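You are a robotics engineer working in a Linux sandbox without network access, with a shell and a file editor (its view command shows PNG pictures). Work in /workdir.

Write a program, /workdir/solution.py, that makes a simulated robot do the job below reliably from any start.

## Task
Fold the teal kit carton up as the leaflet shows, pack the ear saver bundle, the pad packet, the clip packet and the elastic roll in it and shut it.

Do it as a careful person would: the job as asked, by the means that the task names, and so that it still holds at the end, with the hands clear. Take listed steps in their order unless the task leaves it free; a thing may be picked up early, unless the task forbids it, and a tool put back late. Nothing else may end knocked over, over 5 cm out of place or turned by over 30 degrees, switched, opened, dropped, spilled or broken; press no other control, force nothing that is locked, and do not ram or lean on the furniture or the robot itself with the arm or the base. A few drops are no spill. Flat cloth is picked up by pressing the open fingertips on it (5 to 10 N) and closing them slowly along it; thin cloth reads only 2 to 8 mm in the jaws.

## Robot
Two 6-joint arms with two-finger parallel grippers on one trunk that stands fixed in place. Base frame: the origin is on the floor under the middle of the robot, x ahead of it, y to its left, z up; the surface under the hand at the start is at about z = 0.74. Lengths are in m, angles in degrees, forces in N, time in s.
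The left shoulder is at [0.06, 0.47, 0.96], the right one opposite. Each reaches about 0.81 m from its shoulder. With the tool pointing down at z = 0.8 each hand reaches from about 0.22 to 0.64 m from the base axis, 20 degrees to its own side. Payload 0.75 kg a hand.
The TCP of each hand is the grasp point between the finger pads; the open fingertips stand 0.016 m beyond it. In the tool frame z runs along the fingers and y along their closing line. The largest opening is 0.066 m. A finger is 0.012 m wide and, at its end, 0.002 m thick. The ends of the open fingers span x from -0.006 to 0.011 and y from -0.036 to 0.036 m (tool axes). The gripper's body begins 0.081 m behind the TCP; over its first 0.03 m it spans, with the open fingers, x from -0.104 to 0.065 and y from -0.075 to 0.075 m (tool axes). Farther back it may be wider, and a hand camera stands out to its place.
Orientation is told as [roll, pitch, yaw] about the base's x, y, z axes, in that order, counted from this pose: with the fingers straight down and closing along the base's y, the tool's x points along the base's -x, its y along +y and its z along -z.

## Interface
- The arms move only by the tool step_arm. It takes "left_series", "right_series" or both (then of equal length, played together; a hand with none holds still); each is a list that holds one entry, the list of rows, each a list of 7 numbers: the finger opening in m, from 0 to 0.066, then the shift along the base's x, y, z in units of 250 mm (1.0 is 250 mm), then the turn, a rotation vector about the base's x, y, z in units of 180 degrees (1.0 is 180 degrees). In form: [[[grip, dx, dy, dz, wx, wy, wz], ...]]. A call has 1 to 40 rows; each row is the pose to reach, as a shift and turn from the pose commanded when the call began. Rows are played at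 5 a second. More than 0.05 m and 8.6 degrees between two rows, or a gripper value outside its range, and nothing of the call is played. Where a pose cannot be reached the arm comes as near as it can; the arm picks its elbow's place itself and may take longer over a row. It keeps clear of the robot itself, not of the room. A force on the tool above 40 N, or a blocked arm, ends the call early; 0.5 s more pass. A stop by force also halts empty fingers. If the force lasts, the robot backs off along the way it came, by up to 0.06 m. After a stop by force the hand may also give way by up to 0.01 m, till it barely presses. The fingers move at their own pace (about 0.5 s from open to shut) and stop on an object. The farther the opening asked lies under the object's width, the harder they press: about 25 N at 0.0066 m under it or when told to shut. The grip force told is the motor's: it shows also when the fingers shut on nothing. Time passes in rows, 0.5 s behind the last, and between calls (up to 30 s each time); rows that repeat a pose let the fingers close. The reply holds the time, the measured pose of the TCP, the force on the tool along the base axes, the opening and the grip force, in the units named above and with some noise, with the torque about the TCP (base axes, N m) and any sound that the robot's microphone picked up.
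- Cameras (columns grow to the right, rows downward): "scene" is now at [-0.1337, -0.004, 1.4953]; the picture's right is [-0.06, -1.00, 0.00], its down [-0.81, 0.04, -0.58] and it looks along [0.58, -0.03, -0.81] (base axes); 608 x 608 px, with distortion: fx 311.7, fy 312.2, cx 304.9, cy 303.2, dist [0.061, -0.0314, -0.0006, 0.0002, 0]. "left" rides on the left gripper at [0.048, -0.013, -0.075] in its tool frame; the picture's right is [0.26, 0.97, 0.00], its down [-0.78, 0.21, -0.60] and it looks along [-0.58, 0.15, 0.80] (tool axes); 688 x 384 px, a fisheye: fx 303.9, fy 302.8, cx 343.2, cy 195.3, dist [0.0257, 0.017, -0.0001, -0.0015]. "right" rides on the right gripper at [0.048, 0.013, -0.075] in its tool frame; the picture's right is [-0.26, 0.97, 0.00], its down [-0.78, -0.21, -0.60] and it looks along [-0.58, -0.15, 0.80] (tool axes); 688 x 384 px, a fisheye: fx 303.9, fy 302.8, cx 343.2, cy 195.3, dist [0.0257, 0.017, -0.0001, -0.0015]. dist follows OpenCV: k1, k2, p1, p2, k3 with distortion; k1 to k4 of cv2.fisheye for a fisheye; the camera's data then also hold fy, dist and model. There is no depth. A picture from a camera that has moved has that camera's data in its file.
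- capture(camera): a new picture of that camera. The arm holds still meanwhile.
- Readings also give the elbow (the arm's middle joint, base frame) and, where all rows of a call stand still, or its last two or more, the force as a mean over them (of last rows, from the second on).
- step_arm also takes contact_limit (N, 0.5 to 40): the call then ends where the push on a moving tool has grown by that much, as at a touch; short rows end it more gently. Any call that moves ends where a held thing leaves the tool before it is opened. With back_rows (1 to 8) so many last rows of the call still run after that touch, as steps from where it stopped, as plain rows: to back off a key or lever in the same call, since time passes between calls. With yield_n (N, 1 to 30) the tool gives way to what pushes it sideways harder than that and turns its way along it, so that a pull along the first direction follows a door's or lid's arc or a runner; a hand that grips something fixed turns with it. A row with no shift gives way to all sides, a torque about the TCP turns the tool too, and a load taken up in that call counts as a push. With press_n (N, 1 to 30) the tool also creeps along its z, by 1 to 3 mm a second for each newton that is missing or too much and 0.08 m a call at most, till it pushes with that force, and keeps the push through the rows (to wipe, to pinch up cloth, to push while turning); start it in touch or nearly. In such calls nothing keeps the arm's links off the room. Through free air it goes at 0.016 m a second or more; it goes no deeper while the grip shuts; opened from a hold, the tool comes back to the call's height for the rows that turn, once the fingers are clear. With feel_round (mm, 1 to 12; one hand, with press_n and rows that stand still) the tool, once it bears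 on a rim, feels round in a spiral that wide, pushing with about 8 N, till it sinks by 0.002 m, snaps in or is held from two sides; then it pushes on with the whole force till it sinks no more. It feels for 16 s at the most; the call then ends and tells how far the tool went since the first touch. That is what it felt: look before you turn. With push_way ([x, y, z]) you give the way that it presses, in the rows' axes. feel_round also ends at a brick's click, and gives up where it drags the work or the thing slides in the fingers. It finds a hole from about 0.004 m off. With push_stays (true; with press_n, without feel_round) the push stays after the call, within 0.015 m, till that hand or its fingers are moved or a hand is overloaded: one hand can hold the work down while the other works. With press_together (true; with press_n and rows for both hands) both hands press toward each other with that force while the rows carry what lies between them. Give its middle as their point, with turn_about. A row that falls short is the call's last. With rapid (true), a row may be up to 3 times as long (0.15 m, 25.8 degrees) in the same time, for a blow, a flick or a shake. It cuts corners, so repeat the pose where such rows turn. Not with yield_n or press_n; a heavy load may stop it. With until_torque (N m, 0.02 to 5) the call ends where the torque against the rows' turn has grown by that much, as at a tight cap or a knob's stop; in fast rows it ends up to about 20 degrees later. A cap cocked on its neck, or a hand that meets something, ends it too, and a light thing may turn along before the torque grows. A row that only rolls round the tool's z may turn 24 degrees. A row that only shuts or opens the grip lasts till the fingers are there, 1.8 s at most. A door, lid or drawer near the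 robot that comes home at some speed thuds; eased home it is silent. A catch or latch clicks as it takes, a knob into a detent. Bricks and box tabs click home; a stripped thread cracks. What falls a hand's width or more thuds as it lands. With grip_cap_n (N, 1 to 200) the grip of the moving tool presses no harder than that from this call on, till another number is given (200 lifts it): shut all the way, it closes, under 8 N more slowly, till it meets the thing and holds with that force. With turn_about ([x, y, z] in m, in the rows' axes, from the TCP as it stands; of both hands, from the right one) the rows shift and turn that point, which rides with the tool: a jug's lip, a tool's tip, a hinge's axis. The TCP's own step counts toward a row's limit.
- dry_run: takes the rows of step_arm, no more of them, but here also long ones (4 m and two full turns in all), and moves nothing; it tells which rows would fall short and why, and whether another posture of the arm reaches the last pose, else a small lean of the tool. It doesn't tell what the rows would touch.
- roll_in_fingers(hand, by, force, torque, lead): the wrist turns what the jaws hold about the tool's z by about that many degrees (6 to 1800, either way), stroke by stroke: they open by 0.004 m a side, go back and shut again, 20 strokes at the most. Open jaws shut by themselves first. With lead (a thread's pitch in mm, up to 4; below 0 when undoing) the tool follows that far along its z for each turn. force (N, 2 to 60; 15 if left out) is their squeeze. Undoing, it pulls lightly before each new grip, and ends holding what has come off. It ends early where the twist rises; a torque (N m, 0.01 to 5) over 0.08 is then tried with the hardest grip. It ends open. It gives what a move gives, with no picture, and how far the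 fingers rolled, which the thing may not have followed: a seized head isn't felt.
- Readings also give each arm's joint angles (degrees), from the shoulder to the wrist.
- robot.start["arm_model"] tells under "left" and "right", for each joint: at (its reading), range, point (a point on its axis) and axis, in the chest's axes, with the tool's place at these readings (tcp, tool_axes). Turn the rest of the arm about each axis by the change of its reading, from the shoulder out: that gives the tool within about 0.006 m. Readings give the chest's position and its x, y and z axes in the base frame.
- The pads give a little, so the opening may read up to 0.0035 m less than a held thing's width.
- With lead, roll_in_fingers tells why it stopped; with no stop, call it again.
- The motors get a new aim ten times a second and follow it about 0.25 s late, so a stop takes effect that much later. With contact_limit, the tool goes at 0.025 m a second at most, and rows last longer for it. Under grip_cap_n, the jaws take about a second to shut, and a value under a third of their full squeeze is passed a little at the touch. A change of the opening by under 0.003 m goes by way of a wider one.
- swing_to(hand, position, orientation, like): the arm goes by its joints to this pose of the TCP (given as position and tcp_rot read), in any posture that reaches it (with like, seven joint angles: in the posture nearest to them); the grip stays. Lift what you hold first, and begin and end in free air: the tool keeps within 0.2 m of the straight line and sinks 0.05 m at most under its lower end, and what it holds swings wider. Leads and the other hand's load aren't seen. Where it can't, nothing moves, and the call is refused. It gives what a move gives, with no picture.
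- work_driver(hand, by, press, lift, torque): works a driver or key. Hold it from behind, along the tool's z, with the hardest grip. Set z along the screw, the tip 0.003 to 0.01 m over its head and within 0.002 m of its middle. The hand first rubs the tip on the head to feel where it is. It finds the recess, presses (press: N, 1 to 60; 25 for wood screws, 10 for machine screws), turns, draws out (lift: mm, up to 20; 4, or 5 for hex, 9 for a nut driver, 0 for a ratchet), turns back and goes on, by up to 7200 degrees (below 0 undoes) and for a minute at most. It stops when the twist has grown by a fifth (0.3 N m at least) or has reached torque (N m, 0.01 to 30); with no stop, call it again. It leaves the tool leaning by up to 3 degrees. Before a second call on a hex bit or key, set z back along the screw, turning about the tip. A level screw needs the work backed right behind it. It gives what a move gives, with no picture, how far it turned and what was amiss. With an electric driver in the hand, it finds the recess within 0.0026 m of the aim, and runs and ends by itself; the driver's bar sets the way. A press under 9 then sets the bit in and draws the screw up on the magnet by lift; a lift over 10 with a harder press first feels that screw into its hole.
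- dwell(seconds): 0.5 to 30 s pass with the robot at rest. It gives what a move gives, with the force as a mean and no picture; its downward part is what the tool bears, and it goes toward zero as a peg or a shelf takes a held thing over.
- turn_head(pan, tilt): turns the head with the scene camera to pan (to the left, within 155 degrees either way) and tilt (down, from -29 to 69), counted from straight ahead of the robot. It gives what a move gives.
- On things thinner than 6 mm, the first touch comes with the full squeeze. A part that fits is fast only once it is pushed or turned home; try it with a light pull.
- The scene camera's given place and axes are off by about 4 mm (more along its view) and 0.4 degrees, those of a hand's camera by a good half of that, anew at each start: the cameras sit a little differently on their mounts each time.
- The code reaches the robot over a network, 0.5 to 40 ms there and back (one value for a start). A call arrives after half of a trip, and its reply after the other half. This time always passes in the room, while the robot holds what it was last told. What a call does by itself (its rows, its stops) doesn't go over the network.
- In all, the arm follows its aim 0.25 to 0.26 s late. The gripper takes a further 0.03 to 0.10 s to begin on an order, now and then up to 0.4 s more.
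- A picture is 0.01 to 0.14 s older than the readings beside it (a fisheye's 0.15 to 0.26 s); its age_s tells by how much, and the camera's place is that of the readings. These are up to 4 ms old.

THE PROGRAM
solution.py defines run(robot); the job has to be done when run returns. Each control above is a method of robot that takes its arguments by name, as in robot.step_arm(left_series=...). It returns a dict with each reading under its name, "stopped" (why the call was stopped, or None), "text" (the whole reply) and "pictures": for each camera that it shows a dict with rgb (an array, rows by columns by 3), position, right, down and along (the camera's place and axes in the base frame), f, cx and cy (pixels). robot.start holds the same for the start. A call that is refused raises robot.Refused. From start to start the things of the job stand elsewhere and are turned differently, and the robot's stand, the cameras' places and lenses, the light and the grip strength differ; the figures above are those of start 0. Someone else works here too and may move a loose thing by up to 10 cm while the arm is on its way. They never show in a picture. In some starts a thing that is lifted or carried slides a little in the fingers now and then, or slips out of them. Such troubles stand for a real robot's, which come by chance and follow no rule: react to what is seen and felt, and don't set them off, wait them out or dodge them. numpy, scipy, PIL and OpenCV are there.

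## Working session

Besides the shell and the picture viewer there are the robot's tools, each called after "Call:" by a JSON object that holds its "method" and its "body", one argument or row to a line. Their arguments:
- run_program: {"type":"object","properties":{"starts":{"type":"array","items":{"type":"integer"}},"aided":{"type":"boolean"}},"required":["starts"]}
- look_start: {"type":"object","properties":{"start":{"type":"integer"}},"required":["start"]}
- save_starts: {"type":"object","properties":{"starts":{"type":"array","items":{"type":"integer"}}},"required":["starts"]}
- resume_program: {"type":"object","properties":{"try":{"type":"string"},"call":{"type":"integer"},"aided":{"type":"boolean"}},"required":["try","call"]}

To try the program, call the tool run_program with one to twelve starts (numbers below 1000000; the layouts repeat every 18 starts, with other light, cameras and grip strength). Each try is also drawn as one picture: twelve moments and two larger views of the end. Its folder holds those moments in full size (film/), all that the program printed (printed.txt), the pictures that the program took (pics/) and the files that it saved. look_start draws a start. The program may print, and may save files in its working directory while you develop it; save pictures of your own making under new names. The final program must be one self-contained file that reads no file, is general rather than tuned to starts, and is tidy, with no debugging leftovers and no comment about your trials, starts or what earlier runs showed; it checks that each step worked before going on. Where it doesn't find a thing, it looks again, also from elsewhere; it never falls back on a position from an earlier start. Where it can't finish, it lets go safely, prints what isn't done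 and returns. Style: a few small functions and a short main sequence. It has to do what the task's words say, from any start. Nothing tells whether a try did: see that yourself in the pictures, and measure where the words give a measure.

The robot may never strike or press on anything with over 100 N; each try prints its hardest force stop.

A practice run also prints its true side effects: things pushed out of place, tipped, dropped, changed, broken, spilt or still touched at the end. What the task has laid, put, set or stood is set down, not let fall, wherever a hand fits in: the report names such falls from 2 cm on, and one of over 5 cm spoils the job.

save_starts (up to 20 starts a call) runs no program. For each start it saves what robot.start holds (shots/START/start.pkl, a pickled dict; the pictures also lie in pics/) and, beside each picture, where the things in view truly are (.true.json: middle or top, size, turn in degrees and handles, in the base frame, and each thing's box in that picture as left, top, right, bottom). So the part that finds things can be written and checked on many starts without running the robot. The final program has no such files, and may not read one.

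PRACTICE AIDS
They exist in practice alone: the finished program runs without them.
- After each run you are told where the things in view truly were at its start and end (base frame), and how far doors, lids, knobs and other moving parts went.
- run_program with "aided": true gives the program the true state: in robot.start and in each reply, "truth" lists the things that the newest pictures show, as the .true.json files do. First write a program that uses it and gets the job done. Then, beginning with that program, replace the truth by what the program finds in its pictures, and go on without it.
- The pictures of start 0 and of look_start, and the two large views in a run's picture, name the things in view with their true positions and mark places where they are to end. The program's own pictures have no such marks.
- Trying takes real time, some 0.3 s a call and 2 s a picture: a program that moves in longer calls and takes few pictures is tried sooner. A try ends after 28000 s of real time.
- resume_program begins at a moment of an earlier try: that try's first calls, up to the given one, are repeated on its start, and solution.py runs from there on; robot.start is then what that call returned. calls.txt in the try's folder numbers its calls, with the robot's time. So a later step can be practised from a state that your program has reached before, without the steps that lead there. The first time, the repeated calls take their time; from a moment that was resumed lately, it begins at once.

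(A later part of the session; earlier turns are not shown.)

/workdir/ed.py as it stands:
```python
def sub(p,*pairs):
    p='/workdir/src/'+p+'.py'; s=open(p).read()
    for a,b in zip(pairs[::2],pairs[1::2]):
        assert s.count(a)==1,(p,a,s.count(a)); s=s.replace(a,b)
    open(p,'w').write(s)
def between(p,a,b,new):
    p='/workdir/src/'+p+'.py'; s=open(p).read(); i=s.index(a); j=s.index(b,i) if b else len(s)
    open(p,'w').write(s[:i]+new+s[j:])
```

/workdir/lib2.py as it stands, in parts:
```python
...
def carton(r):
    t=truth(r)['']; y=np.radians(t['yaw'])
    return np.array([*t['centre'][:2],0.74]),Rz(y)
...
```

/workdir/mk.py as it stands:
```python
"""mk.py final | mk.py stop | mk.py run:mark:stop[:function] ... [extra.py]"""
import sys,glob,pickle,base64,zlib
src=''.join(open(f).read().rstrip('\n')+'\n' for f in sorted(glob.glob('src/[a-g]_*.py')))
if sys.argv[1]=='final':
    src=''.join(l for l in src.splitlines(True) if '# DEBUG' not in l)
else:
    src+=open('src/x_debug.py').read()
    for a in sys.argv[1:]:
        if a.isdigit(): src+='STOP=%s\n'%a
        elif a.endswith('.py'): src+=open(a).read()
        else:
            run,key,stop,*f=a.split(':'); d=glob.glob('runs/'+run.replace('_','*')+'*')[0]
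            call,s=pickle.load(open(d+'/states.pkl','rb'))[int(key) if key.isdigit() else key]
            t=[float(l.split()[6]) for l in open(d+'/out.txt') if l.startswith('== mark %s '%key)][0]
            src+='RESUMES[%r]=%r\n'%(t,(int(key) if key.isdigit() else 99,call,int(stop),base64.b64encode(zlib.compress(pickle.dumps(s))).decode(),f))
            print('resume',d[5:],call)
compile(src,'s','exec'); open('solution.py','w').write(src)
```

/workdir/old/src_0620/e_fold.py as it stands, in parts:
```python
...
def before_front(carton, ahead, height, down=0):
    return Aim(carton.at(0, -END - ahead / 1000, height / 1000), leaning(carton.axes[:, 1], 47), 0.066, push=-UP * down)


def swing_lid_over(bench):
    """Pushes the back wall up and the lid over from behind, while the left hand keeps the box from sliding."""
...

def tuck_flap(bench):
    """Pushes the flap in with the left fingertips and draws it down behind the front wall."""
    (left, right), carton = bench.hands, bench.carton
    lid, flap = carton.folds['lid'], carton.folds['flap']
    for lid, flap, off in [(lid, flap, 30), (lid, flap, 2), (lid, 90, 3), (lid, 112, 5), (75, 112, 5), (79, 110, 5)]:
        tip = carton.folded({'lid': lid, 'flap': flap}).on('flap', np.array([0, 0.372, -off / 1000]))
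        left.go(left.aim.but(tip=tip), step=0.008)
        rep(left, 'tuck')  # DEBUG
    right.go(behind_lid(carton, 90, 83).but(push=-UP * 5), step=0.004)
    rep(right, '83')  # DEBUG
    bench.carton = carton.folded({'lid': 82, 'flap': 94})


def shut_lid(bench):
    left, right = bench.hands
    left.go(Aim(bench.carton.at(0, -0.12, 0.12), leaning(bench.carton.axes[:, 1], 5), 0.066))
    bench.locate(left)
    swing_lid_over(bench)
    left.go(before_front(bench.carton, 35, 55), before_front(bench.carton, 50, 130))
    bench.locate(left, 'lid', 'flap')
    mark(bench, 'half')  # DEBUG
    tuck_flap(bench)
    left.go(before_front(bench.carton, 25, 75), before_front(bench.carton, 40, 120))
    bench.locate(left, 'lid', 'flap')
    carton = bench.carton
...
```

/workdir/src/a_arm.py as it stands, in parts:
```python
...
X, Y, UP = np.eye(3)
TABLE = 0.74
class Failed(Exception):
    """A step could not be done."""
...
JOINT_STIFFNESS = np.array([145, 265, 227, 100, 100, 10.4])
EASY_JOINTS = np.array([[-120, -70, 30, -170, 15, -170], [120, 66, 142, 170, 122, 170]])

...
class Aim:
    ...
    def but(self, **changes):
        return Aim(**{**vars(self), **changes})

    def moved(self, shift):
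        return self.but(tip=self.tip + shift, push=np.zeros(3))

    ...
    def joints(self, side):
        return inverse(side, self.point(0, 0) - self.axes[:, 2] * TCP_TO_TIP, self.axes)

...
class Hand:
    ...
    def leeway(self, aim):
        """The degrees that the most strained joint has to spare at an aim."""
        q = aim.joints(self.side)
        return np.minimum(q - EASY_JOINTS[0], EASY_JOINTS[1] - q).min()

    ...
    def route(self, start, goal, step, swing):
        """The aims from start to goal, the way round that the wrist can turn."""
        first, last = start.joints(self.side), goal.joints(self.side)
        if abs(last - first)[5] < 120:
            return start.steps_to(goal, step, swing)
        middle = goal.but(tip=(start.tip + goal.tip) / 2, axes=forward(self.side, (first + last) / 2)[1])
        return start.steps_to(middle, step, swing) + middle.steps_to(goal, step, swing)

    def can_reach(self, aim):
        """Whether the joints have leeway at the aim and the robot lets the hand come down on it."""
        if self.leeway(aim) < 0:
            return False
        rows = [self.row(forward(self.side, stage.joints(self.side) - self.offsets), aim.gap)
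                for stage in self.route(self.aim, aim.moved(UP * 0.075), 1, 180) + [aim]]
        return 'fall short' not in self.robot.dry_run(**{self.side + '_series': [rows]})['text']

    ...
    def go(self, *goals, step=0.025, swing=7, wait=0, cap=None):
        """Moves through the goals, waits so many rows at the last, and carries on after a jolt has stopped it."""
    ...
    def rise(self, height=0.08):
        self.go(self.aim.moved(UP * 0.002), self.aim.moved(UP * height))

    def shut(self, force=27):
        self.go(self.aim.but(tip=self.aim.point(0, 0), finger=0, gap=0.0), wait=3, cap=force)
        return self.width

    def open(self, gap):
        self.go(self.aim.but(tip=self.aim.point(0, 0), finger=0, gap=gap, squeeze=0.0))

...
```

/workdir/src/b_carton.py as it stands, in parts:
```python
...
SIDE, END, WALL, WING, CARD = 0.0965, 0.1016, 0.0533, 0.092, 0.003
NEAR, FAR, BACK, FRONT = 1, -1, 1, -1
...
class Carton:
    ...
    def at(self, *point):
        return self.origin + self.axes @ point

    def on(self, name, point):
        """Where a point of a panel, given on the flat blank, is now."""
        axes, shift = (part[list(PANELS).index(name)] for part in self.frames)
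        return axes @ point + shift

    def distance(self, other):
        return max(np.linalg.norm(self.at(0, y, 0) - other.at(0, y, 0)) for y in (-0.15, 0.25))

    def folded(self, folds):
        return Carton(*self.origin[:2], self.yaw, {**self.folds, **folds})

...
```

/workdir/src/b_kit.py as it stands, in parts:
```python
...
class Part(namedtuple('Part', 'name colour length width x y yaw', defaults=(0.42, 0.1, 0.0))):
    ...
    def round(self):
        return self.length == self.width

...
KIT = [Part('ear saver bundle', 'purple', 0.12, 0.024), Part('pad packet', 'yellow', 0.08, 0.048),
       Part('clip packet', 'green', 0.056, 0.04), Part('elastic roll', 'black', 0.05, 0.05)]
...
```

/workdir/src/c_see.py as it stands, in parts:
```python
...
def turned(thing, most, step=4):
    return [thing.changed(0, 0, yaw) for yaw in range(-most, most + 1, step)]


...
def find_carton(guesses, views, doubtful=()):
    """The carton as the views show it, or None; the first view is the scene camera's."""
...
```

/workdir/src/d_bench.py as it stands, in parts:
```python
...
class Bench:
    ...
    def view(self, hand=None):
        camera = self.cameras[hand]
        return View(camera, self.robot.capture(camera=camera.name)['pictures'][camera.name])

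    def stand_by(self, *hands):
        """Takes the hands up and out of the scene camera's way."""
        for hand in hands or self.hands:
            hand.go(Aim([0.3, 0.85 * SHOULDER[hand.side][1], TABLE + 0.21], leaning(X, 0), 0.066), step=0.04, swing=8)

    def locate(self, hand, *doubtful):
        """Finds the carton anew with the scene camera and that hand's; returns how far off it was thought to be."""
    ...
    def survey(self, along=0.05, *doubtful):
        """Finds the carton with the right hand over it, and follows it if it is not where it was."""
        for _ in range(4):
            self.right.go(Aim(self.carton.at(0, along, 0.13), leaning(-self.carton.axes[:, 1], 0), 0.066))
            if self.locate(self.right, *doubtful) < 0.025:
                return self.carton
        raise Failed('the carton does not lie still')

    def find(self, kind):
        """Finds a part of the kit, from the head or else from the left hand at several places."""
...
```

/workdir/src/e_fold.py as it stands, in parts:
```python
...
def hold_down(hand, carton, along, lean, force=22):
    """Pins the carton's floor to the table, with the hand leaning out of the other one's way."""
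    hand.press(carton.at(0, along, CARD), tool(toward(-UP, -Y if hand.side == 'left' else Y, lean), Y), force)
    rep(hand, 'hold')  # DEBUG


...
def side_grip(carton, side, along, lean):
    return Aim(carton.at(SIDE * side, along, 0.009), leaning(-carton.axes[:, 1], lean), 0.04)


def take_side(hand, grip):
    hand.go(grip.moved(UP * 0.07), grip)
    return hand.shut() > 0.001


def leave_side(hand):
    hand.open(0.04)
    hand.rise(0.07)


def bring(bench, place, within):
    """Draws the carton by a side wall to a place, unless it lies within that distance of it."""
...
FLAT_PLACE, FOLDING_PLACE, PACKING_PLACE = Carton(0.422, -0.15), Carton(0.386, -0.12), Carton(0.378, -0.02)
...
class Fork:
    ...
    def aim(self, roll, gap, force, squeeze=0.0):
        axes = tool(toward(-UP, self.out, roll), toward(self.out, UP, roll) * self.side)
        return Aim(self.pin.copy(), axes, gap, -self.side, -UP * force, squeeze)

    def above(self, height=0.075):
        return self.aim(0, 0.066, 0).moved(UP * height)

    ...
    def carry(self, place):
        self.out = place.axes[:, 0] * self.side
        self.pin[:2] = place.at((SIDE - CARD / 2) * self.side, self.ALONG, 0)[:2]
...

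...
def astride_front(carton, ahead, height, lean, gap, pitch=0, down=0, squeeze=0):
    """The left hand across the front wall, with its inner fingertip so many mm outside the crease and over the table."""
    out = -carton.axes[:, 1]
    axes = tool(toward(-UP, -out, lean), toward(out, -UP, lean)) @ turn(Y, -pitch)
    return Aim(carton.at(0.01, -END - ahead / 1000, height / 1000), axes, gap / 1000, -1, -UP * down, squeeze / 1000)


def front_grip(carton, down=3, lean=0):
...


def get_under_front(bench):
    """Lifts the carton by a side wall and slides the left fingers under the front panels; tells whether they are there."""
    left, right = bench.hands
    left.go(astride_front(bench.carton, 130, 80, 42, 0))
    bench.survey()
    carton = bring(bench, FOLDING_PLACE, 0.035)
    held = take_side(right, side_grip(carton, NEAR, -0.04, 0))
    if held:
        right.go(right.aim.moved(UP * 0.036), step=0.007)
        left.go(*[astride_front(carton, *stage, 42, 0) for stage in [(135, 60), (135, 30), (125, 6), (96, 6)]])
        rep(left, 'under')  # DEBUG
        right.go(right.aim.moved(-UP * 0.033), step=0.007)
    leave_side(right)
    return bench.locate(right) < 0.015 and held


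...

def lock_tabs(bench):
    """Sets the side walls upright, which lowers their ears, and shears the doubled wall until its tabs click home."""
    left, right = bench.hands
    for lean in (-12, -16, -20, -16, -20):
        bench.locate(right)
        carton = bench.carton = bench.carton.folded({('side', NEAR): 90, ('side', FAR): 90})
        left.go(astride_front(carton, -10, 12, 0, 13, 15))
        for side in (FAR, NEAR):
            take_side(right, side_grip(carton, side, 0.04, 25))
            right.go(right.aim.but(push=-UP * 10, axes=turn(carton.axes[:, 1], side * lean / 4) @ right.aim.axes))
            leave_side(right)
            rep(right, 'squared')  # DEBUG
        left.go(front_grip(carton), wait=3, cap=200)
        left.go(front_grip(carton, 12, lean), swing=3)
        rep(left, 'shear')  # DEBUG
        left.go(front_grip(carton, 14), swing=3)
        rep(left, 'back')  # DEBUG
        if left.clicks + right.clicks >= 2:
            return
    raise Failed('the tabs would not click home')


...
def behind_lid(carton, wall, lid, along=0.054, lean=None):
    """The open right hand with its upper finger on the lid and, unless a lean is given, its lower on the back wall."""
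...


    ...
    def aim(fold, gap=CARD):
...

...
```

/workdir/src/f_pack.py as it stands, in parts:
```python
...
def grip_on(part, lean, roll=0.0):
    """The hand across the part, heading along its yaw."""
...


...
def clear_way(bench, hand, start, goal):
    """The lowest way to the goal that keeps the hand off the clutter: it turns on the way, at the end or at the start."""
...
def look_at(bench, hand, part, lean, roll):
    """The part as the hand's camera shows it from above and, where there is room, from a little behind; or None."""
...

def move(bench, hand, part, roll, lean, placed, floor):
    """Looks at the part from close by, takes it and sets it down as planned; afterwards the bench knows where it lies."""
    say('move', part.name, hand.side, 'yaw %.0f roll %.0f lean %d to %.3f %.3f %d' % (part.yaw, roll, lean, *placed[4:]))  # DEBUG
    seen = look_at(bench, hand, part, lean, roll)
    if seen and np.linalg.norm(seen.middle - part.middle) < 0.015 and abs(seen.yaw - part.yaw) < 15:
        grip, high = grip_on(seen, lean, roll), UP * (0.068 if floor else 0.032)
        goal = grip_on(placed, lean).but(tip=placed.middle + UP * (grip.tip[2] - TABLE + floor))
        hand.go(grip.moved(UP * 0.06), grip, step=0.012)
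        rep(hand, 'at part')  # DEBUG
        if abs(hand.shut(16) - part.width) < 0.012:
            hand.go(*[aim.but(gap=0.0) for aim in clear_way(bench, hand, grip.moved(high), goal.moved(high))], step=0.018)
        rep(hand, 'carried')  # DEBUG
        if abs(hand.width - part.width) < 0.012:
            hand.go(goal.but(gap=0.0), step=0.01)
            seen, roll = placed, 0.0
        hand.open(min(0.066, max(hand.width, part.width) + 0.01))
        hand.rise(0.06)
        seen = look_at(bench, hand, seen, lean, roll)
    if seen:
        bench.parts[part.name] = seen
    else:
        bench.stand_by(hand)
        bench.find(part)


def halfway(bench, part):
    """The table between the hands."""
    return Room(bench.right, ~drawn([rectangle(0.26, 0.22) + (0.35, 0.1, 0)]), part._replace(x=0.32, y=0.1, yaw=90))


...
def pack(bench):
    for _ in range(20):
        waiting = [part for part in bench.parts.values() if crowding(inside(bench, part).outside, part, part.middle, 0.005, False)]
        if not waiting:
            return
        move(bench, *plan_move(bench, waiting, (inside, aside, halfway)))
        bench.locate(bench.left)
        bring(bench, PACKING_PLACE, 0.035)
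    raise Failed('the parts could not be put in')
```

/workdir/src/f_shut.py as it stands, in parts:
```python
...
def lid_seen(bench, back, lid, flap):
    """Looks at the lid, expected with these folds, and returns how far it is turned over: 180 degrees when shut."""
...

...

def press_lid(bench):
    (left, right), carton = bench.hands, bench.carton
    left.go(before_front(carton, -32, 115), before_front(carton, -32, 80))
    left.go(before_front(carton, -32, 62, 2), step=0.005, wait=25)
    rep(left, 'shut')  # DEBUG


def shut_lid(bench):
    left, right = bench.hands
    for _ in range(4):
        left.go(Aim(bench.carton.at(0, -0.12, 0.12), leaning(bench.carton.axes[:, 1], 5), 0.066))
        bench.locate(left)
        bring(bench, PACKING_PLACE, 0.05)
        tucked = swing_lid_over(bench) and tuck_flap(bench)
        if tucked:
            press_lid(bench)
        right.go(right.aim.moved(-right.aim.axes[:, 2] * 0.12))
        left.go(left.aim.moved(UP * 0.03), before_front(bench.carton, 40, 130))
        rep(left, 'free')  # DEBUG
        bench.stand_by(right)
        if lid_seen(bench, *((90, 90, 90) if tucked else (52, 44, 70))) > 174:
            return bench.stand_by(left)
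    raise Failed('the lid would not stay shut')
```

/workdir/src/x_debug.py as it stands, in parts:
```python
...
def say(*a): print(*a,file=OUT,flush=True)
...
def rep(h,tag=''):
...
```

```bash
cd /workdir && cat src/c_see.py | sed -n 40,278p; sed -n 335,360p src/e_fold.py
```

```text
def tealness(rgb):
    return (np.minimum(rgb[..., 1], rgb[..., 2]) - rgb[..., 0]) / (rgb.sum(-1) + 30)


class Camera:
    def __init__(self, name, hand=None):
        self.name, self.hand, self.error, self.wood = name, hand, np.zeros(6), (190, 153, 103)


class View:
    """A picture, the place of its camera and the edges of the teal faces in it."""

    def __init__(self, camera, picture):
        self.camera, self.picture, self.rgb = camera, picture, picture['rgb'].astype(np.float32)
        self.mount = frame(picture['position'], np.transpose([picture[k] for k in ('right', 'down', 'along')]))
        if camera.hand:
            self.joints, self.gap = camera.hand.read_joints(), camera.hand.width
            self.mount = np.linalg.inv(frame(*forward(camera.name, self.joints))) @ self.mount
        self.pose = self.reckoned_pose()
        self.certainty = np.zeros((6, 6))

    def reckoned_pose(self):
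        hand, pose = self.camera.hand, self.mount @ nudge(self.camera.error)
        return frame(*forward(hand.side, self.joints + hand.offsets)) @ pose if hand else pose

    def project(self, points, pose=None):
        pose, lens, k = self.pose if pose is None else pose, self.picture, self.picture['dist']
        x, y, z = np.moveaxis((points - pose[:3, 3]) @ pose[:3, :3], -1, 0)
        if lens['model'] == 'fisheye':
            radius = np.hypot(x, y) + 1e-12
            angle = np.arctan2(radius, z)
            u, v = np.array([x, y]) / radius * angle * np.polyval([*k[::-1], 1], np.minimum(angle, 1.6) ** 2)
        else:
            x, y = x / z, y / z
            r2 = x * x + y * y
            scale = np.polyval([k[4], k[1], k[0], 1], r2) + 2 * k[2] * y + 2 * k[3] * x
            u, v = x * scale + k[3] * r2, y * scale + k[2] * r2
        return np.stack([lens['cx'] + lens['f'] * u, lens['cy'] + lens['fy'] * v], -1)

    @cached_property
    def colours(self):
        """Maps of the table that tell where each colour shows, judged against the wood; overexposure is taken as warm."""
        pixels = self.project(np.dstack([GRID, np.full(GRID.shape[:2], TABLE)])).astype(np.float32)
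        chart = cv2.remap(np.where(self.fingers()[..., None], np.nan, self.rgb), pixels, None, cv2.INTER_LINEAR,
                          borderValue=(np.nan,) * 3)
        chart[GRID[..., 0] < max(DECK[0], self.cast(DECK)[0]) + 0.003] = np.nan
        for channel, gain in ((1, 1.36), (0, 1.2)):
            clipped = chart[..., channel] > 245
            chart[clipped, channel] = np.maximum(chart[clipped, channel], chart[clipped, channel + 1] * gain)
        middle = chart[(abs(GRID - (0.41, -0.05)) < (0.15, 0.4)).all(-1)]
        warm = middle[(np.diff(middle).max(1) < -0.03 * middle.sum(1)) & (middle.sum(1) > 200)]
        if len(warm) > 2000:
            self.camera.wood = np.median(warm, 0)
        chart = chart / self.camera.wood * (0.41, 0.34, 0.25)
        light = chart.sum(-1)
        r, g, b = np.moveaxis(chart, -1, 0) / np.maximum(light, 0.45)
        dark = (light < 0.5) & (np.ptp([r, g, b], axis=0) < 0.13)
        arms = ndimage.binary_propagation(dark & (abs(GRID - (0.38, 0.1)) > (0.3, 0.36)).any(-1), mask=dark)
        return {'wood': (abs(r - b - 0.185) < 0.077) & (abs(g - b - 0.1) < 0.058) & (light > 0.45),
                'teal': (b - r > 0.08) & (abs(g - b) < 0.06),
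                'purple': (b - g > 0.05) & (r > g),
                'yellow': np.where(abs(r - g - 0.07) < 0.08, np.clip(((g - b - 0.11) * light) / 0.08, 0, 1), 0),
                'green': (g - r > 0.04) & (g - b > 0.06),
                'black': dark & ~arms & ~large(dark)}

    def cast(self, points):
        """Where the points show in those maps."""
        eye = self.pose[:3, 3]
        return eye + (points - eye) * (TABLE - eye[2]) / (points[..., 2:] - eye[2])

    def fingers(self):
        mask = np.zeros(self.rgb.shape[:2], np.uint8)
        for side in (-1, 1) if self.camera.hand else ():
            slices = [self.project(np.array([(0.002 + x * (0.009 + 0.2 * back), side * (self.gap / 2 + y), TCP_TO_TIP - back)
                                             for x in (-1, 1) for y in (-0.001, 0.004 + 0.6 * back)]), self.mount)
                      for back in np.linspace(0, 0.08, 6)]
            for pair in zip(slices, slices[1:]):
                cv2.fillConvexPoly(mask, cv2.convexHull(np.vstack(pair).astype(np.int32)), 1)
        return cv2.dilate(mask, np.ones((21, 21))) > 0

    @cached_property
    def edges(self):
        """Pixels where teal borders on table, paper or a cut edge, and the direction out of the teal at each."""
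        smooth = cv2.GaussianBlur(self.rgb, (0, 0), 0.7)
        warmth = self.rgb[..., 0] - self.rgb[..., 1:].mean(-1)
        slope = np.dstack([ndimage.gaussian_filter(warmth, 1.1, order) for order in ((0, 1), (1, 0))])
        steep = np.linalg.norm(slope, axis=-1)
        rows, columns = np.nonzero((steep > 4) & ~self.fingers())
        pixels, out = np.c_[columns, rows], slope[rows, columns] / steep[rows, columns, None]

        def probe(image, distance):
            return ndimage.map_coordinates(image, (pixels + out * distance).T[::-1], order=1)

        before, peak, after = (probe(steep, d) for d in (-1, 0, 1))
        teal, red = tealness(smooth), probe(smooth[..., 0], 2.5) / np.percentile(smooth[..., 0], 90)
        good = ((peak > before) & (peak >= after) & (probe(teal, -2.5) > 0.08) & (probe(teal, 2.5) < 0.02)
                & ((red > 0.6) | (red > 0.25) & (probe(teal, 2.5) < -0.1)))
        shift = (after - before)[good] / (2 * (2 * peak - before - after)[good])
        return pixels[good] + out[good] * shift[:, None], out[good]

    def match(self, carton, reach):
        """Pairs edge pixels with rim points within reach; gives these, their normals in the picture and the misses."""
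        index, points, outward = carton.edges_seen_from(self.pose[:3, 3])
        pixels = self.project(points)
        face = carton.frames[0][RIM.panel[index], :, 2]
        along, out = (self.project(points + way * 1e-4) - pixels for way in (np.cross(face, outward), outward))
        normals = along[:, ::-1] * (1, -1) / (np.linalg.norm(along, axis=1, keepdims=True) + 1e-12)
        normals *= np.sign((normals * out).sum(1, keepdims=True))
        seen, seen_out = self.edges
        distance, k = cKDTree(np.c_[pixels, normals * (6 + reach)]).query(np.c_[seen, seen_out * (6 + reach)])
        near = distance < reach + (5 if self.camera.hand else 2)
        k = k[near]
        return index[k], points[k], normals[k], ((seen[near] - pixels[k]) * normals[k]).sum(1)


def fit(carton, views, reaches, slack, give):
    """Moves the carton, its folds and the cameras until the rim lies on the edges seen.

    slack tells for each view, in m and radians, and give for the folds, in degrees, how far off they may have been.
    """
    count = len(PANELS) + 2
    spread = np.concatenate([[0.05, 0.05, 15], np.broadcast_to(give, count - 3), np.repeat(slack, 3)])
    total = np.zeros(len(spread))
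    for reach in reaches:
        normal, pull = np.diag(spread ** -2), -total / spread ** 2
        for i, view in enumerate(views):
            within = reach if view.camera.hand else max(1.5, reach / 5)
            index, points, normals, misses = view.match(carton, within)
            pixels, axes, eye = view.project(points), view.pose[:3, :3], view.pose[:3, 3]
            slopes = np.stack([((view.project(points + way * 1e-5) - pixels) * normals).sum(1) / 1e-5 for way in np.eye(3)], 1)
            own = slice(count + 6 * i, count + 6 * i + 6)
            rates = np.zeros((len(misses), len(spread)))
            rates[:, :count] = carton.rates(index, points, slopes)
            rates[:, own] = -np.c_[slopes @ axes, np.cross(points - eye, slopes) @ axes]
            weighted = rates.T * np.clip(1 - (misses / within) ** 2, 0, 1) ** 2 / within ** 2
            normal, pull, view.certainty = normal + weighted @ rates, pull + weighted @ misses, weighted[own] @ rates[:, own]
        step = np.linalg.solve(normal, pull)
        total, carton = total + step, carton.changed(*step[:count])
        for view, change in zip(views, step[count:].reshape(-1, 6)):
            view.pose = view.pose @ nudge(change)
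    return carton


def turned(thing, most, step=4):
    return [thing.changed(0, 0, yaw) for yaw in range(-most, most + 1, step)]


def search(things, view, colour, rim=0):
    """Slides each thing's shape over the table to where it covers most of a colour and leaves least of it in a rim of cells.

    Returns the thing that fits best, moved there, or None if none fits anywhere.
    """
    ground = (view.colours['wood'] | view.colours['teal']) & (view.colours[colour] < 0.5)
    spectra = [np.fft.rfft2(cv2.GaussianBlur(chart * 1.0, (0, 0), 1)) for chart in (view.colours[colour], ground)]
    best = 0.0, 1, None
    for thing in things:
        shape = drawn(view.cast(outline) for outline in thing.outlines())
        templates = 2.0 * shape - widened(shape, rim * CELL), -0.7 * shape
        scores = np.fft.irfft2(sum(spectrum * np.fft.rfft2(t).conj() for spectrum, t in zip(spectra, templates)))
        if scores.max() > best[0]:
            shift = np.unravel_index(np.fft.fftshift(scores).argmax(), shape.shape) - np.array(shape.shape) // 2
            best = scores.max(), shape.sum(), thing.changed(*shift * CELL, 0)
    search.score = best[0] / best[1]  # DEBUG
    return best[2] if best[0] > 0.18 * best[1] else None


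def agreement(carton, views):
    """How much of the edges seen the carton's rim explains."""
    total = 0.0
    for view in views:
        _, points, _, misses = view.match(carton, 12 if view.camera.hand else 2)
        size = np.linalg.norm(points - view.pose[:3, 3], axis=1) / view.picture['f']
        total += np.clip(1 - (misses * size / 0.004) ** 2, 0, 1) @ size
    return total


def refold(carton, views, name):
    """The carton with one panel folded as far as explains the views best."""
    return max([carton] + [carton.folded({name: angle}) for angle in range(-30, 121, 6)],
               key=lambda c: agreement(c, views) + 0.012 * (c is carton))


def mismatch(carton, view):
    """The share of the carton's shape by which teal runs over it or bare table shows in it."""
    shape, teal = drawn(view.cast(outline) for outline in carton.outlines()), view.colours['teal']
    over = ndimage.binary_propagation(shape & teal, mask=teal) & ~widened(shape, 0.012)
    return (over | view.colours['wood'] & ~widened(~shape, 0.012)).sum() / shape.sum()


def calibrate(cameras, views):
    """Finds the joints' offsets and the cameras' mounting errors from views fitted to the carton at rest.

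    Returns how badly a typical view then agrees with its fit, in standard errors.
    """
    hands = [camera.hand for camera in cameras if camera.hand]
    spreads = ([np.repeat((0.003, 0.005) if camera.hand else (0.006, 0.008), 3) for camera in cameras]
               + [np.array([1.0, 1.0, 1.0, 2.0, 2.0, 2.0])] * len(hands) + [np.array([0.1, 0.1, 0, 0, 0, 0.1])])
    floor = np.diag(np.repeat((0.0003, 0.0015), 3) ** 2)
    weights = [np.linalg.inv(np.linalg.cholesky(np.linalg.inv(view.certainty + np.eye(6)) + floor)) for view in views]

    def misses(values):
        parts = iter(values.reshape(-1, 6) * spreads)
        for camera in cameras:
            camera.error = next(parts)
        for hand in hands:
            hand.offsets = next(parts)
        result, shift = [values], nudge(next(parts))
        for view, weight in zip(views, weights):
            miss = np.linalg.inv(shift @ view.pose) @ view.reckoned_pose()
            result.append(weight @ np.r_[miss[:3, 3], (miss - miss.T)[[2, 0, 1], [1, 2, 0]] / 2])
        return np.concatenate(result)

    values = least_squares(misses, np.zeros(6 * len(spreads)), loss='soft_l1', f_scale=2, max_nfev=25).x
    say('cal', np.linalg.norm(misses(values)[len(values):].reshape(-1, 6), axis=1).round(1), *[h.offsets.round(1) for h in hands])  # DEBUG
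    return np.median(np.linalg.norm(misses(values)[len(values):].reshape(-1, 6), axis=1))


def find_carton(guesses, views, doubtful=()):
    """The carton as the views show it, or None; the first view is the scene camera's."""
    carton = search(guesses, views[0], 'teal')
    if carton is None:
        return None
    slack = [(0.0007, 0.002) if view.camera.hand else (0.0015, 0.001) for view in views]
    carton = fit(carton, views[:1], [25, 15, 10], slack[:1], 0.5)
    carton = fit(carton, views, [14, 9], slack, 0.5)
    for name in doubtful:
        carton = refold(carton, views, name)
    carton = fit(carton, views, [12, 8, 5, 4, 3, 3], slack, [8 if name in doubtful else 3 for name in list(PANELS)[1:]])
    if mismatch(carton, views[0]) > 0.015: say('mismatch %.3f' % mismatch(carton, views[0]))  # DEBUG
    return carton if mismatch(carton, views[0]) < 0.05 else None


def find_part(expected, view, within):
    """The part as the view shows it within that distance of where it is expected, or None."""
    part = expected
    for most, step in [(0, 1)] if part.round else [(84, 12), (16, 2)]:
        part = part and search(turned(part, most, step), view, part.colour, 7 if part.round else 4)
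    return part if part and np.linalg.norm(part.middle - expected.middle) < within else None
        rep(left, 'shear')  # DEBUG
        left.go(front_grip(carton, 14), swing=3)
        rep(left, 'back')  # DEBUG
        if left.clicks + right.clicks >= 2:
            return
    raise Failed('the tabs would not click home')


# ---------------------------------------------------------------- the back wall and the lid

WORKING_SLOPE = 58


def behind_lid(carton, wall, lid, along=0.054, lean=None):
    """The open right hand with its upper finger on the lid and, unless a lean is given, its lower on the back wall."""
    back = carton.axes[:, 1]
    lean = lean or np.degrees(np.arccos(along * np.sin(np.radians(lid)) / 0.066 + 0.01))
    tip = carton.folded({'back': wall, 'lid': lid}).on('lid', np.array([0, END + WALL + along, -CARD / 2]))
    return Aim(tip, tool(toward(-UP, -back, lean), toward(-back, UP, lean)), 0.066, 1)


def under_lid(carton, slope, along=0.368):
    """The open right hand with its lower fingertip under the end of the lid, which rises at that slope."""
    return behind_lid(carton, slope, 0, along - END - WALL, min(55, 90 - slope)).but(finger=-1)
```

```bash
cd /workdir && cat > t2.py <<'EOF'
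from ed import *
sub('e_fold','carton.at(0.01, -END - ahead','carton.at(pitch / 1500, -END - ahead')
between('e_fold','def get_under_front','def lock_tabs','''# The inner fingertip's ways at the front wall: mm outside the crease and over the table, lean, gap, pitch and push.
# A crease gives the more easily the farther it has been, so the wall's narrow top and its foot are each bent once first.
UNDER_EDGE = [(130, 80, 42, 0), (135, 30, 42, 0), (128, 6, 42, 0), (96, 6, 42, 0)]
CURL = [(94, 26, 45, 0), (84, 42, 36, 0), (66, 48, 18, 0), (48, 50, 15, 0), (28, 44, 15, 0), (90, 65, 40, 0)]
UNDER_WALL = [(78, 90, 50, 66), (32, 56, 50, 66), (-9, 56, 50, 66)]
LIFT = [(-14, 70, 50, 66), (-19, 84, 54, 66), (0, 100, 54, 66), (75, 108, 50, 66), (105, 70, 44, 0), (90, 30, 44, 0),
        (56, 10, 44, 0), (42, 13, 44, 0), (32, 21, 44, 0), (20, 32, 44, 0), (0, 38, 44, 0), (90, 55, 44, 0)]
ROLL = [(72, 50, 45, 0), (52, 46, 45, 0), (38, 56, 45, 26), (22, 58, 45, 50), (7, 60, 45, 48), (-7, 69, 45, 48), (-23, 76, 45, 51, 5),
        (-38, 73, 44, 56, 10), (-44, 58, 27, 51, 15, 3), *[(-44, 44, 15, 45, 15, 10)] * 3, (-37, 30, 5, 36, 15, 8),
        (-26, 20, 0, 26, 15, 2), (-17, 16, 0, 18, 15)]


def along_front(bench, way, step=0.008):
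    bench.left.go(*[astride_front(bench.carton, *stage) for stage in way], step=step, swing=min(7, 500 * step), cap=200)


def get_under_front(bench, way):
    """Lifts the carton by a side wall while the left fingers go the last of this way; tells whether they are under it."""
    right = bench.right
    along_front(bench, way[:-1], 0.02)
    held = take_side(right, side_grip(bench.carton, NEAR, -0.025, 0))
    if held:
        right.go(right.aim.moved(UP * 0.036), step=0.007)
        along_front(bench, way[-1:], 0.015)
        rep(bench.left, 'under')  # DEBUG
        right.go(right.aim.moved(-UP * 0.033), step=0.007)
    leave_side(right)
    rep(bench.left, 'down')  # DEBUG
    return bench.locate(right) < 0.02 and held


def bend_front(bench, under, way, panel, expected):
    """Bends one crease of the front panels from below, and looks how far it stays bent."""
    if get_under_front(bench, under):
        hold_down(bench.right, bench.carton, 0.04, 28, 25)
        along_front(bench, way)
        rep(bench.left, 'bent')  # DEBUG
        bench.carton = bench.carton.folded({panel: expected})
        bench.right.rise()
    else:
        bench.left.go(bench.left.aim.moved(-bench.left.aim.axes[:, 2] * 0.1))
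    bench.survey(0.02, panel)


def roll_in(bench):
    """Rolls the bent panels over the ears and down inside; tells whether the left hand now has them pinched."""
    left, right = bench.hands
    hold_down(right, bench.carton, 0.04, 28, 25)
    along_front(bench, [(75, 85, 45, 66)], 0.025)
    if bench.locate(left) < 0.02:
        along_front(bench, ROLL)
        rep(left, 'rolled')  # DEBUG
        left.go(*[front_grip(bench.carton, 0)] * 3, front_grip(bench.carton, -6, 10), step=0.004, swing=3, wait=3)
        rep(left, 'pinch')  # DEBUG
    right.rise(0.1)
    if 0.006 < left.width < 0.024:
        return True
    left.open(0.066)
    left.rise(0.1)
    along_front(bench, [(90, 120, 45, 66)], 0.025)
    bench.survey(0.02, 'front', 'top', 'inner')
    return False


def roll_front_wall(bench):
    """Rolls the front panels over the ears; the left hand keeps them pinched and draws the carton to its packing place."""
    for _ in range(9):
        folds = bring(bench, FOLDING_PLACE, 0.035).folds
        if folds['front'] + folds['top'] < 28:
            bend_front(bench, UNDER_EDGE, CURL, 'top', 50)
        elif folds['front'] < 30:
            bend_front(bench, UNDER_WALL, LIFT, 'front', 48)
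        elif roll_in(bench):
            bench.carton = PACKING_PLACE.folded({**folds, 'front': 90, 'top': 85, 'inner': 95})
            return bench.left.go(front_grip(bench.carton), step=0.012, swing=3)
    raise Failed('the front wall would not roll over')


''')
sub('a_arm','[[-120, -70, 30, -170, 15, -170], [120, 66, 142, 170, 122, 170]]','[[-120, -70, 30, -170, 15, -162], [120, 66, 142, 170, 122, 162]]',
'''        if self.leeway(aim) < 0:
            return False''','''        above = aim.moved(UP * 0.075)
        if self.leeway(aim) < 0 or abs(above.joints(self.side)[5]) > EASY_JOINTS[1, 5]:
            return False''','self.route(self.aim, aim.moved(UP * 0.075), 1, 180)','self.route(self.aim, above, 1, 180)')
between('f_shut','def tuck_flap','def press_lid','''def tuck_flap(bench):
    """Pushes the flap in with the left fingertips, and lowers the lid with both hands in turn till it is behind the front wall."""
    (left, right), carton = bench.hands, bench.carton
    lid, flap = carton.folds['lid'], carton.folds['flap']

    def at_flap(lid, flap, off):
        return left.aim.but(tip=carton.folded({'lid': lid, 'flap': flap}).on('flap', np.array([0, 0.374, -off / 1000])))

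    left.go(at_flap(lid, flap, 30), at_flap(lid, flap, 2), at_flap(lid, 92, 0), at_flap(lid + 2, 115, -1), step=0.006)
    for lower in np.linspace(lid + 2, 79, 5)[1:]:
        right.go(behind_lid(carton, 90.5, lower - 1), step=0.004)
        left.go(at_flap(lower, 115, -1), step=0.006)
        rep(left, 'tuck')  # DEBUG
    right.go(behind_lid(carton, 90, 83).but(push=-UP * 5), step=0.004)
    rep(right, '83')  # DEBUG
    left.go(before_front(carton, 25, 75), before_front(carton, 40, 120))
    if lid_seen(bench, 90, 84, 93) > 168 and bench.carton.folds['flap'] > 82:
        return True
    right.go(behind_lid(bench.carton, 91, 70), step=0.004)
    lid_seen(bench, 90, 67, 70)
    return False


''')
sub('f_shut','tucked = swing_lid_over(bench) and tuck_flap(bench)','tucked = swing_lid_over(bench) and any(tuck_flap(bench) for _ in range(3))')
between('f_pack','def move(','def halfway','''def carry(bench, hand, start, goal, height):
    way = clear_way(bench, hand, start.moved(UP * height), goal.moved(UP * height))
    hand.go(*[aim.but(gap=0.0) for aim in way], step=0.018)


def follow_carton(bench, hand, goal):
    """A goal in the carton, shifted to where that now lies; None if it is out of sight or out of reach."""
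    found = find_carton(turned(bench.carton, 24), [bench.view(), bench.view(hand)])
    if not found or abs(found.yaw - bench.carton.yaw) > 5:
        return None
    shifted = goal.moved(found.origin - bench.carton.origin)
    say('  follow', (shifted.tip - goal.tip).round(3))  # DEBUG
    return shifted if found.distance(bench.carton) < 0.01 or hand.can_reach(shifted) else None


def move(bench, hand, part, roll, lean, placed, floor):
    """Looks at the part from close by, takes it and sets it down as planned; afterwards the bench knows where it lies."""
    def holds():
        return abs(hand.width - part.width) < 0.012

    say('move', part.name, hand.side, 'yaw %.0f roll %.0f lean %d to %.3f %.3f %d' % (part.yaw, roll, lean, *placed[4:]))  # DEBUG
    seen = look_at(bench, hand, part, lean, roll)
    if seen and np.linalg.norm(seen.middle - part.middle) < 0.015 and abs(seen.yaw - part.yaw) < 10:
        grip, height = grip_on(seen, lean, roll), 0.068 if floor else 0.032
        goal = grip_on(placed, lean).but(tip=placed.middle + UP * (grip.tip[2] - TABLE + floor))
        hand.go(grip.moved(UP * 0.06), grip, step=0.012)
        rep(hand, 'at part')  # DEBUG
        hand.shut(16)
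        if holds():
            carry(bench, hand, grip, goal, height)
        rep(hand, 'carried')  # DEBUG
        if holds() and floor:
            planned, goal = goal, follow_carton(bench, hand, goal) or grip
            carry(bench, hand, planned, goal, height)
        if holds():
            hand.go(goal.but(gap=0.0), step=0.01)
            if goal is not grip:
                seen, roll = placed._replace(x=goal.tip[0], y=goal.tip[1]), 0.0
        hand.open(min(0.066, max(hand.width, part.width) + 0.01))
        hand.rise(0.06)
        seen = look_at(bench, hand, seen, lean, roll)
    if seen:
        bench.parts[part.name] = seen
    else:
        bench.stand_by(hand)
        bench.find(part)


''')
sub('f_pack','''        bench.locate(bench.left)
        bring(bench, PACKING_PLACE, 0.035)
''','''        if bench.locate(bench.left) > 0.015 or bench.carton.distance(PACKING_PLACE) > 0.045:
            bring(bench, PACKING_PLACE, 0.025)
            bench.stand_by()
            for kind in KIT:
                bench.find(kind)
''')
EOF
python3 t2.py; grep -n "def distance" -A4 src/b_carton.py; sed -n '/^def fold_lid/,$p' src/e_fold.py; python3 mk.py 108_109:5:7 108_113:5:7 108_119:10:11 108_120:9:11
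```

```text
87:    def distance(self, other):
88-        return max(np.linalg.norm(self.at(0, y, 0) - other.at(0, y, 0)) for y in (-0.15, 0.25))
89-
90-    def folded(self, folds):
91-        return Carton(*self.origin[:2], self.yaw, {**self.folds, **folds})
def fold_lid(bench):
    for side in (FAR, NEAR):
        fold_wing(bench, side)
    fold_flap(bench)
resume 108_start109 309
resume 108_start113 243
resume 108_start119 417
resume 108_start120 348
```

Call:
{"method": "resume_program", "body": {
  "try": "108_start109",
  "call": 309,
  "aided": true
}}

```text
start 109: the program ran to its end; ended at 870 s after 156 calls; force stops 4, the hardest at 40 N; side effects: kit box front is still touched; kit box inner is still touched; picture: runs/109_start109/film.png
truly, at the start (base frame, m): teal kit carton middle [0.325, -0.341, 0.741], turned 161.0 degrees; ear saver bundle middle [0.493, 0.067, 0.75], turned 19.0 degrees; teal kit carton inside top [0.324, -0.343, 0.743], turned 161.0 degrees; pad packet middle [0.462, -0.049, 0.751], turned 45.0 degrees; clip packet middle [0.293, 0.063, 0.751], turned -95.0 degrees; elastic roll middle [0.337, -0.065, 0.75], turned -125.0 degrees; teal kit carton left back ear middle [0.401, -0.501, 0.741], turned to 0.0 degrees (shut 90.0, open 0.0); teal kit carton left side middle [0.442, -0.381, 0.741], turned to 0.0 degrees (shut 90.0, open 0.0); teal kit carton back wall middle [0.284, -0.463, 0.741], turned to -0.0 degrees (shut 90.0, open 0.0); teal kit carton left lid wing middle [0.35, -0.619, 0.741], turned to 0.0 degrees (shut 90.0, open 0.0); teal kit carton left front ear middle [0.482, -0.26, 0.741], turned to -0.0 degrees (shut 90.0, open 0.0); teal kit carton lid middle [0.244, -0.579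, 0.741], turned to 0.0 degrees (shut 90.0, open 0.0); leaflet middle [0.692, -0.392, 0.873], turned -82.0 degrees; teal kit carton front wall middle [0.366, -0.22, 0.741], turned to -0.0 degrees (shut 90.0, open 0.0); teal kit carton right back ear middle [0.167, -0.423, 0.741], turned to 0.0 degrees (shut 90.0, open 0.0); teal kit carton right side middle [0.208, -0.302, 0.741], turned to 0.0 degrees (shut 90.0, open 0.0)
truly, at the end (base frame, m): teal kit carton middle [0.377, -0.024, 0.742], turned -180.0 degrees; ear saver bundle middle [0.511, 0.153, 0.75], turned 15.0 degrees; teal kit carton inside top [0.377, -0.025, 0.743], turned -180.0 degrees; pad packet middle [0.319, 0.251, 0.751], turned 89.0 degrees; clip packet middle [0.274, 0.146, 0.751], turned -95.0 degrees; elastic roll middle [0.333, 0.175, 0.75], turned -122.0 degrees; teal kit carton inner wall middle [0.376, 0.072, 0.77], turned to 100.4 degrees (shut 90.0, open 0.0); teal kit carton front wall middle [0.376, 0.078, 0.768], turned to 89.7 degrees (shut 90.0, open 0.0); teal kit carton wall top middle [0.376, 0.075, 0.795], turned to 80.0 degrees (shut 90.0, open 0.0); teal kit carton right side middle [0.281, -0.024, 0.769], turned to 91.2 degrees (shut 90.0, open 0.0); teal kit carton right back ear middle [0.311, -0.122, 0.768], turned to 90.0 degrees (shut 90.0, open 0.0); teal kit carton left side middle [0.473, -0.023, 0.769], turned to 90.3 degrees (shut 90.0, open 0.0); teal kit carton back wall middle [0.378, -0.152, 0.742], turned to -0.5 degrees (shut 90.0, open 0.0); teal kit carton left back ear middle [0.444, -0.12, 0.769], turned to 91.8 degrees (shut 90.0, open 0.0); wide pad middle [0.245, 0.23, 0.749], turned -85.0 degrees; teal kit carton right lid wing middle [0.265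, -0.279, 0.742], turned to 0.5 degrees (shut 90.0, open 0.0)
truly, parts that move: teal kit carton left back ear turns from 90 (shut) to 0 (open) degrees: 0 at the start, -17.5 to 172 on the way, 91.8 at the end; teal kit carton left side turns from 90 (shut) to 0 (open) degrees: 0 at the start, -0.3 to 144 on the way, 90.3 at the end; teal kit carton back wall turns from 90 (shut) to 0 (open) degrees: -0 at the start, -1.1 to 1.9 on the way, -0.5 at the end; teal kit carton left lid wing turns from 90 (shut) to 0 (open) degrees: 0 at the start, 0 to 1.4 on the way, 1.4 at the end; teal kit carton left front ear turns from 90 (shut) to 0 (open) degrees: -0 at the start, -17.2 to 151 on the way, 89.6 at the end; teal kit carton lid turns from 90 (shut) to 0 (open) degrees: 0 at the start, -0.1 to 0.1 on the way, -0 at the end; teal kit carton front wall turns from 90 (shut) to 0 (open) degrees: -0 at the start, -0 to 90.5 on the way, 89.7 at the end; teal kit carton right back ear turns from 90 (shut) to 0 (open) degrees: 0 at the start, -38.8 to 172 on the way, 90 at the end
```

```bash
cd /workdir; cut -c1-170 $(ls -d runs/* | tail -1)/out.txt
```

```text
316 under l e5,4,-1 F-1 g0.0/26 rfe=80 lbe=93 rbe=91 ls=82 rs=81 lfe=81 C378,-126,762/180/9
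319 down l e2,1,-1 F-1 g0.0/25 rs=88 wt=2 fw=3 iw=2 C377,-129,745/181/2
321 see 378,-127/180.1 err 1,2/-0.9
323 hold r e0,-1,-1 F14 g0.0/21 fw=6 C377,-130,741/181/0
324 bent l e0,0,-2 F-3 g0.0/25 wt=45 fw=0 C378,-132,741/180/0
328 see 375,-133/180.1 err -2,-1/0.1 wt=43(44)
333 under l e3,1,1 F-2 g65.7/0 rs=81 C376,-132,762/180/9
336 down l e2,1,1 F-1 g65.7/0 bw=2 rs=88 C378,-132,750/180/4
338 see 380,-128/179.3 err 2,4/-0.7
340 hold r e0,0,-1 F14 g0.0/0 bw=0 fw=18 C377,-132,741/180/0
342 bent l e0,0,-1 F-3 g0.0/25 ls=80 rs=83 fw=30 C382,-139,741/178/0
346 see 377,-138/177.9 err -2,-0/-0.1 fw=28(30)
351 under l e12,3,12 F4 g65.9/0 rfe=82 rs=80 wt=62 fw=60 C375,-167,760/174/10
354 down l e4,-1,10 F3 g65.9/0 rs=88 wt=48 fw=36 C376,-193,741/176/0
356 see 374,-195/176.4 err -2,-2/0.4
360 see 374,-195/176.6 err -2,-1/-0.4 fw=30(32)
366 brought r e1,0,0 F-2 g39.9/0 ls=84 wt=45 fw=29 C388,-121,742/181/0
369 see 386,-121/180.5 err -2,0/-0.5
374 under l e13,2,13 F5 g65.9/0 ls=82 rs=80 wt=65 fw=61 lfe=84 C386,-149,760/176/10
377 down l e5,-2,11 F3 g65.9/0 rs=88 wt=48 fw=36 lfe=81 C387,-177,741/179/0
379 see 385,-177/178.5 err -2,-0/-0.5
383 see 385,-178/178.7 err -2,-1/-0.3 fw=31(33)
389 brought r e0,1,-1 F-3 g39.9/0 ls=84 wt=45 fw=28 C388,-121,742/181/0
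392 see 386,-121/180.8 err -2,0/-0.2
397 under l e12,2,12 F4 g65.9/0 ls=82 rs=80 wt=64 fw=62 lfe=84 C386,-149,759/177/9
400 down l e4,-1,11 F4 g65.9/0 rs=88 wt=48 fw=38 lfe=81 C388,-174,741/179/0
402 see 386,-174/178.9 err -2,-0/-0.1
406 see 384,-177/179.1 err -3,-2/0.1 fw=31(33)
412 brought r e0,1,0 F-1 g39.9/0 ls=84 wt=45 fw=29 C388,-121,742/181/0
415 see 386,-120/180.5 err -2,1/-0.5
420 under l e13,3,13 F7 g65.9/0 ls=82 rs=80 wt=64 fw=62 lfe=84 C386,-147,760/177/10
423 down l e5,-1,11 F3 g65.9/0 rs=88 wt=48 fw=38 lfe=81 C389,-172,741/179/0
425 see 387,-172/178.6 err -2,-0/-0.4 fw=30(38)
429 see 386,-174/178.7 err -2,-1/-0.3 fw=31(34)
435 brought r e0,1,0 F-2 g39.7/0 ls=84 wt=45 fw=32 C388,-120,742/181/0
438 see 386,-119/180.3 err -2,1/-0.7
440 hold r e-1,-2,-1 F16 g0.0/26 
443 see 387,-121/180.3 err -1,-1/0.3
444 rolled l e2,-3,10 F4 g19.9/13 rfe=90 ls=91 rs=90 wt=97 fw=90 iw=60 lfe=91 
445 pinch l e2,-4,15 F3 g13.9/33 wt=78 iw=90 lfe=90 
== mark 6 call 448 t 838.8 wt=76 iw=93 C379,-27,741/180/0
450 see 378,-27/180.0 err -1,-0/0.0 wt=85(76)
456 squared r e1,0,0 F-1 g39.9/0 wt=73 iw=100 
461 squared r e0,0,0 F-1 g39.9/0 
   SOUND 463 click, click
463 shear l e0,-2,0 F6 g11.2/33 wt=80 C378,-25,742/180/0
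464 back l e-1,2,1 F13 g8.4/33 
== mark 7 call 465 t 870.3 
```

```bash
cd /workdir && cat > t2.py <<'EOF'
from ed import *
between('e_fold','LIFT = [','ROLL = [','''LIFT = [(-14, 70, 50, 66), *[(-19, 84, 54, 66)] * 10, (0, 100, 54, 66), (75, 108, 50, 66), (105, 70, 44, 0), (90, 30, 44, 0),
        (58, 7, 44, 0), (44, 8, 44, 0), (33, 19, 44, 0), (20, 32, 44, 0), *[(-1, 38, 44, 0)] * 20, (90, 55, 44, 0)]
''')
sub('e_fold',"elif folds['front'] < 30:","elif folds['front'] < 18:","LIFT, 'front', 48)","LIFT, 'front', 40)")
EOF
python3 t2.py; cat > ex.py <<'EOF'
def along_front(bench, way, step=0.008):
    import itertools
    for stage,g in itertools.groupby(way):
        bench.left.go(*[astride_front(bench.carton, *stage)]*len(list(g)), step=step, swing=min(7, 500 * step), cap=200)
        if step<0.01: rep(bench.left,str(stage).replace(' ','')+' Fy%d'%bench.left.reply['left_contact_force'][1])
EOF
python3 mk.py 108_109:5:6 ex.py
```

```text
resume 108_start109 309
```

Call:
{"method": "resume_program", "body": {
  "try": "108_start109",
  "call": 309,
  "aided": true
}}

```text
start 109: the program ran to its end; ended at 726 s after 84 calls; force stops 0; side effects: kit box front is still touched; kit box inner is still touched; picture: runs/110_start109/film.png
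truly, at the start (base frame, m): teal kit carton middle [0.325, -0.341, 0.741], turned 161.0 degrees; ear saver bundle middle [0.493, 0.067, 0.75], turned 19.0 degrees; teal kit carton inside top [0.324, -0.343, 0.743], turned 161.0 degrees; pad packet middle [0.462, -0.049, 0.751], turned 45.0 degrees; clip packet middle [0.293, 0.063, 0.751], turned -95.0 degrees; elastic roll middle [0.337, -0.065, 0.75], turned -125.0 degrees; teal kit carton left back ear middle [0.401, -0.501, 0.741], turned to 0.0 degrees (shut 90.0, open 0.0); teal kit carton left side middle [0.442, -0.381, 0.741], turned to 0.0 degrees (shut 90.0, open 0.0); teal kit carton back wall middle [0.284, -0.463, 0.741], turned to -0.0 degrees (shut 90.0, open 0.0); teal kit carton left lid wing middle [0.35, -0.619, 0.741], turned to 0.0 degrees (shut 90.0, open 0.0); teal kit carton left front ear middle [0.482, -0.26, 0.741], turned to -0.0 degrees (shut 90.0, open 0.0); teal kit carton lid middle [0.244, -0.579, 0.741], turned to 0.0 degrees (shut 90.0, open 0.0); leaflet middle [0.692, -0.392, 0.873], turned -82.0 degrees; teal kit carton front wall middle [0.366, -0.22, 0.741], turned to -0.0 degrees (shut 90.0, open 0.0); teal kit carton right back ear middle [0.167, -0.423, 0.741], turned to 0.0 degrees (shut 90.0, open 0.0); teal kit carton right side middle [0.208, -0.302, 0.741], turned to 0.0 degrees (shut 90.0, open 0.0)
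truly, at the end (base frame, m): teal kit carton middle [0.383, -0.025, 0.742], turned -180.0 degrees; ear saver bundle middle [0.511, 0.153, 0.75], turned 15.0 degrees; teal kit carton inside top [0.383, -0.027, 0.743], turned -180.0 degrees; pad packet middle [0.319, 0.251, 0.751], turned 89.0 degrees; clip packet middle [0.274, 0.146, 0.751], turned -95.0 degrees; elastic roll middle [0.333, 0.175, 0.75], turned -122.0 degrees; teal kit carton inner wall middle [0.383, 0.069, 0.771], turned to 108.5 degrees (shut 90.0, open 0.0); teal kit carton wall top middle [0.383, 0.073, 0.796], turned to 69.7 degrees (shut 90.0, open 0.0); teal kit carton front wall middle [0.383, 0.077, 0.768], turned to 89.8 degrees (shut 90.0, open 0.0); teal kit carton right front ear middle [0.315, 0.073, 0.768], turned to 89.6 degrees (shut 90.0, open 0.0); teal kit carton left front ear middle [0.45, 0.073, 0.768], turned to 89.6 degrees (shut 90.0, open 0.0); teal kit carton back wall middle [0.383, -0.153, 0.742], turned to -0.1 degrees (shut 90.0, open 0.0); teal kit carton right back ear middle [0.316, -0.123, 0.768], turned to 90.6 degrees (shut 90.0, open 0.0); teal kit carton right side middle [0.286, -0.025, 0.768], turned to 89.8 degrees (shut 90.0, open 0.0); teal kit carton left back ear middle [0.45, -0.122, 0.769], turned to 92.4 degrees (shut 90.0, open 0.0); teal kit carton lid middle [0.383, -0.276, 0.742], turned to 0.0 degrees (shut 90.0, open 0.0)
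truly, parts that move: teal kit carton left back ear turns from 90 (shut) to 0 (open) degrees: 0 at the start, 0 to 92.9 on the way, 92.4 at the end; teal kit carton left side turns from 90 (shut) to 0 (open) degrees: 0 at the start, 0 to 91.5 on the way, 89.3 at the end; teal kit carton back wall turns from 90 (shut) to 0 (open) degrees: -0 at the start, -2.6 to 1.9 on the way, -0.1 at the end; teal kit carton left lid wing turns from 90 (shut) to 0 (open) degrees: 0 at the start, 0 to 0 on the way, 0 at the end; teal kit carton left front ear turns from 90 (shut) to 0 (open) degrees: -0 at the start, -0 to 108.3 on the way, 89.6 at the end; teal kit carton lid turns from 90 (shut) to 0 (open) degrees: 0 at the start, 0 to 0 on the way, 0 at the end; teal kit carton front wall turns from 90 (shut) to 0 (open) degrees: -0 at the start, -0 to 91.3 on the way, 89.8 at the end; teal kit carton right back ear turns from 90 (shut) to 0 (open) degrees: 0 at the start, 0 to 91.1 on the way, 90.6 at the end
```

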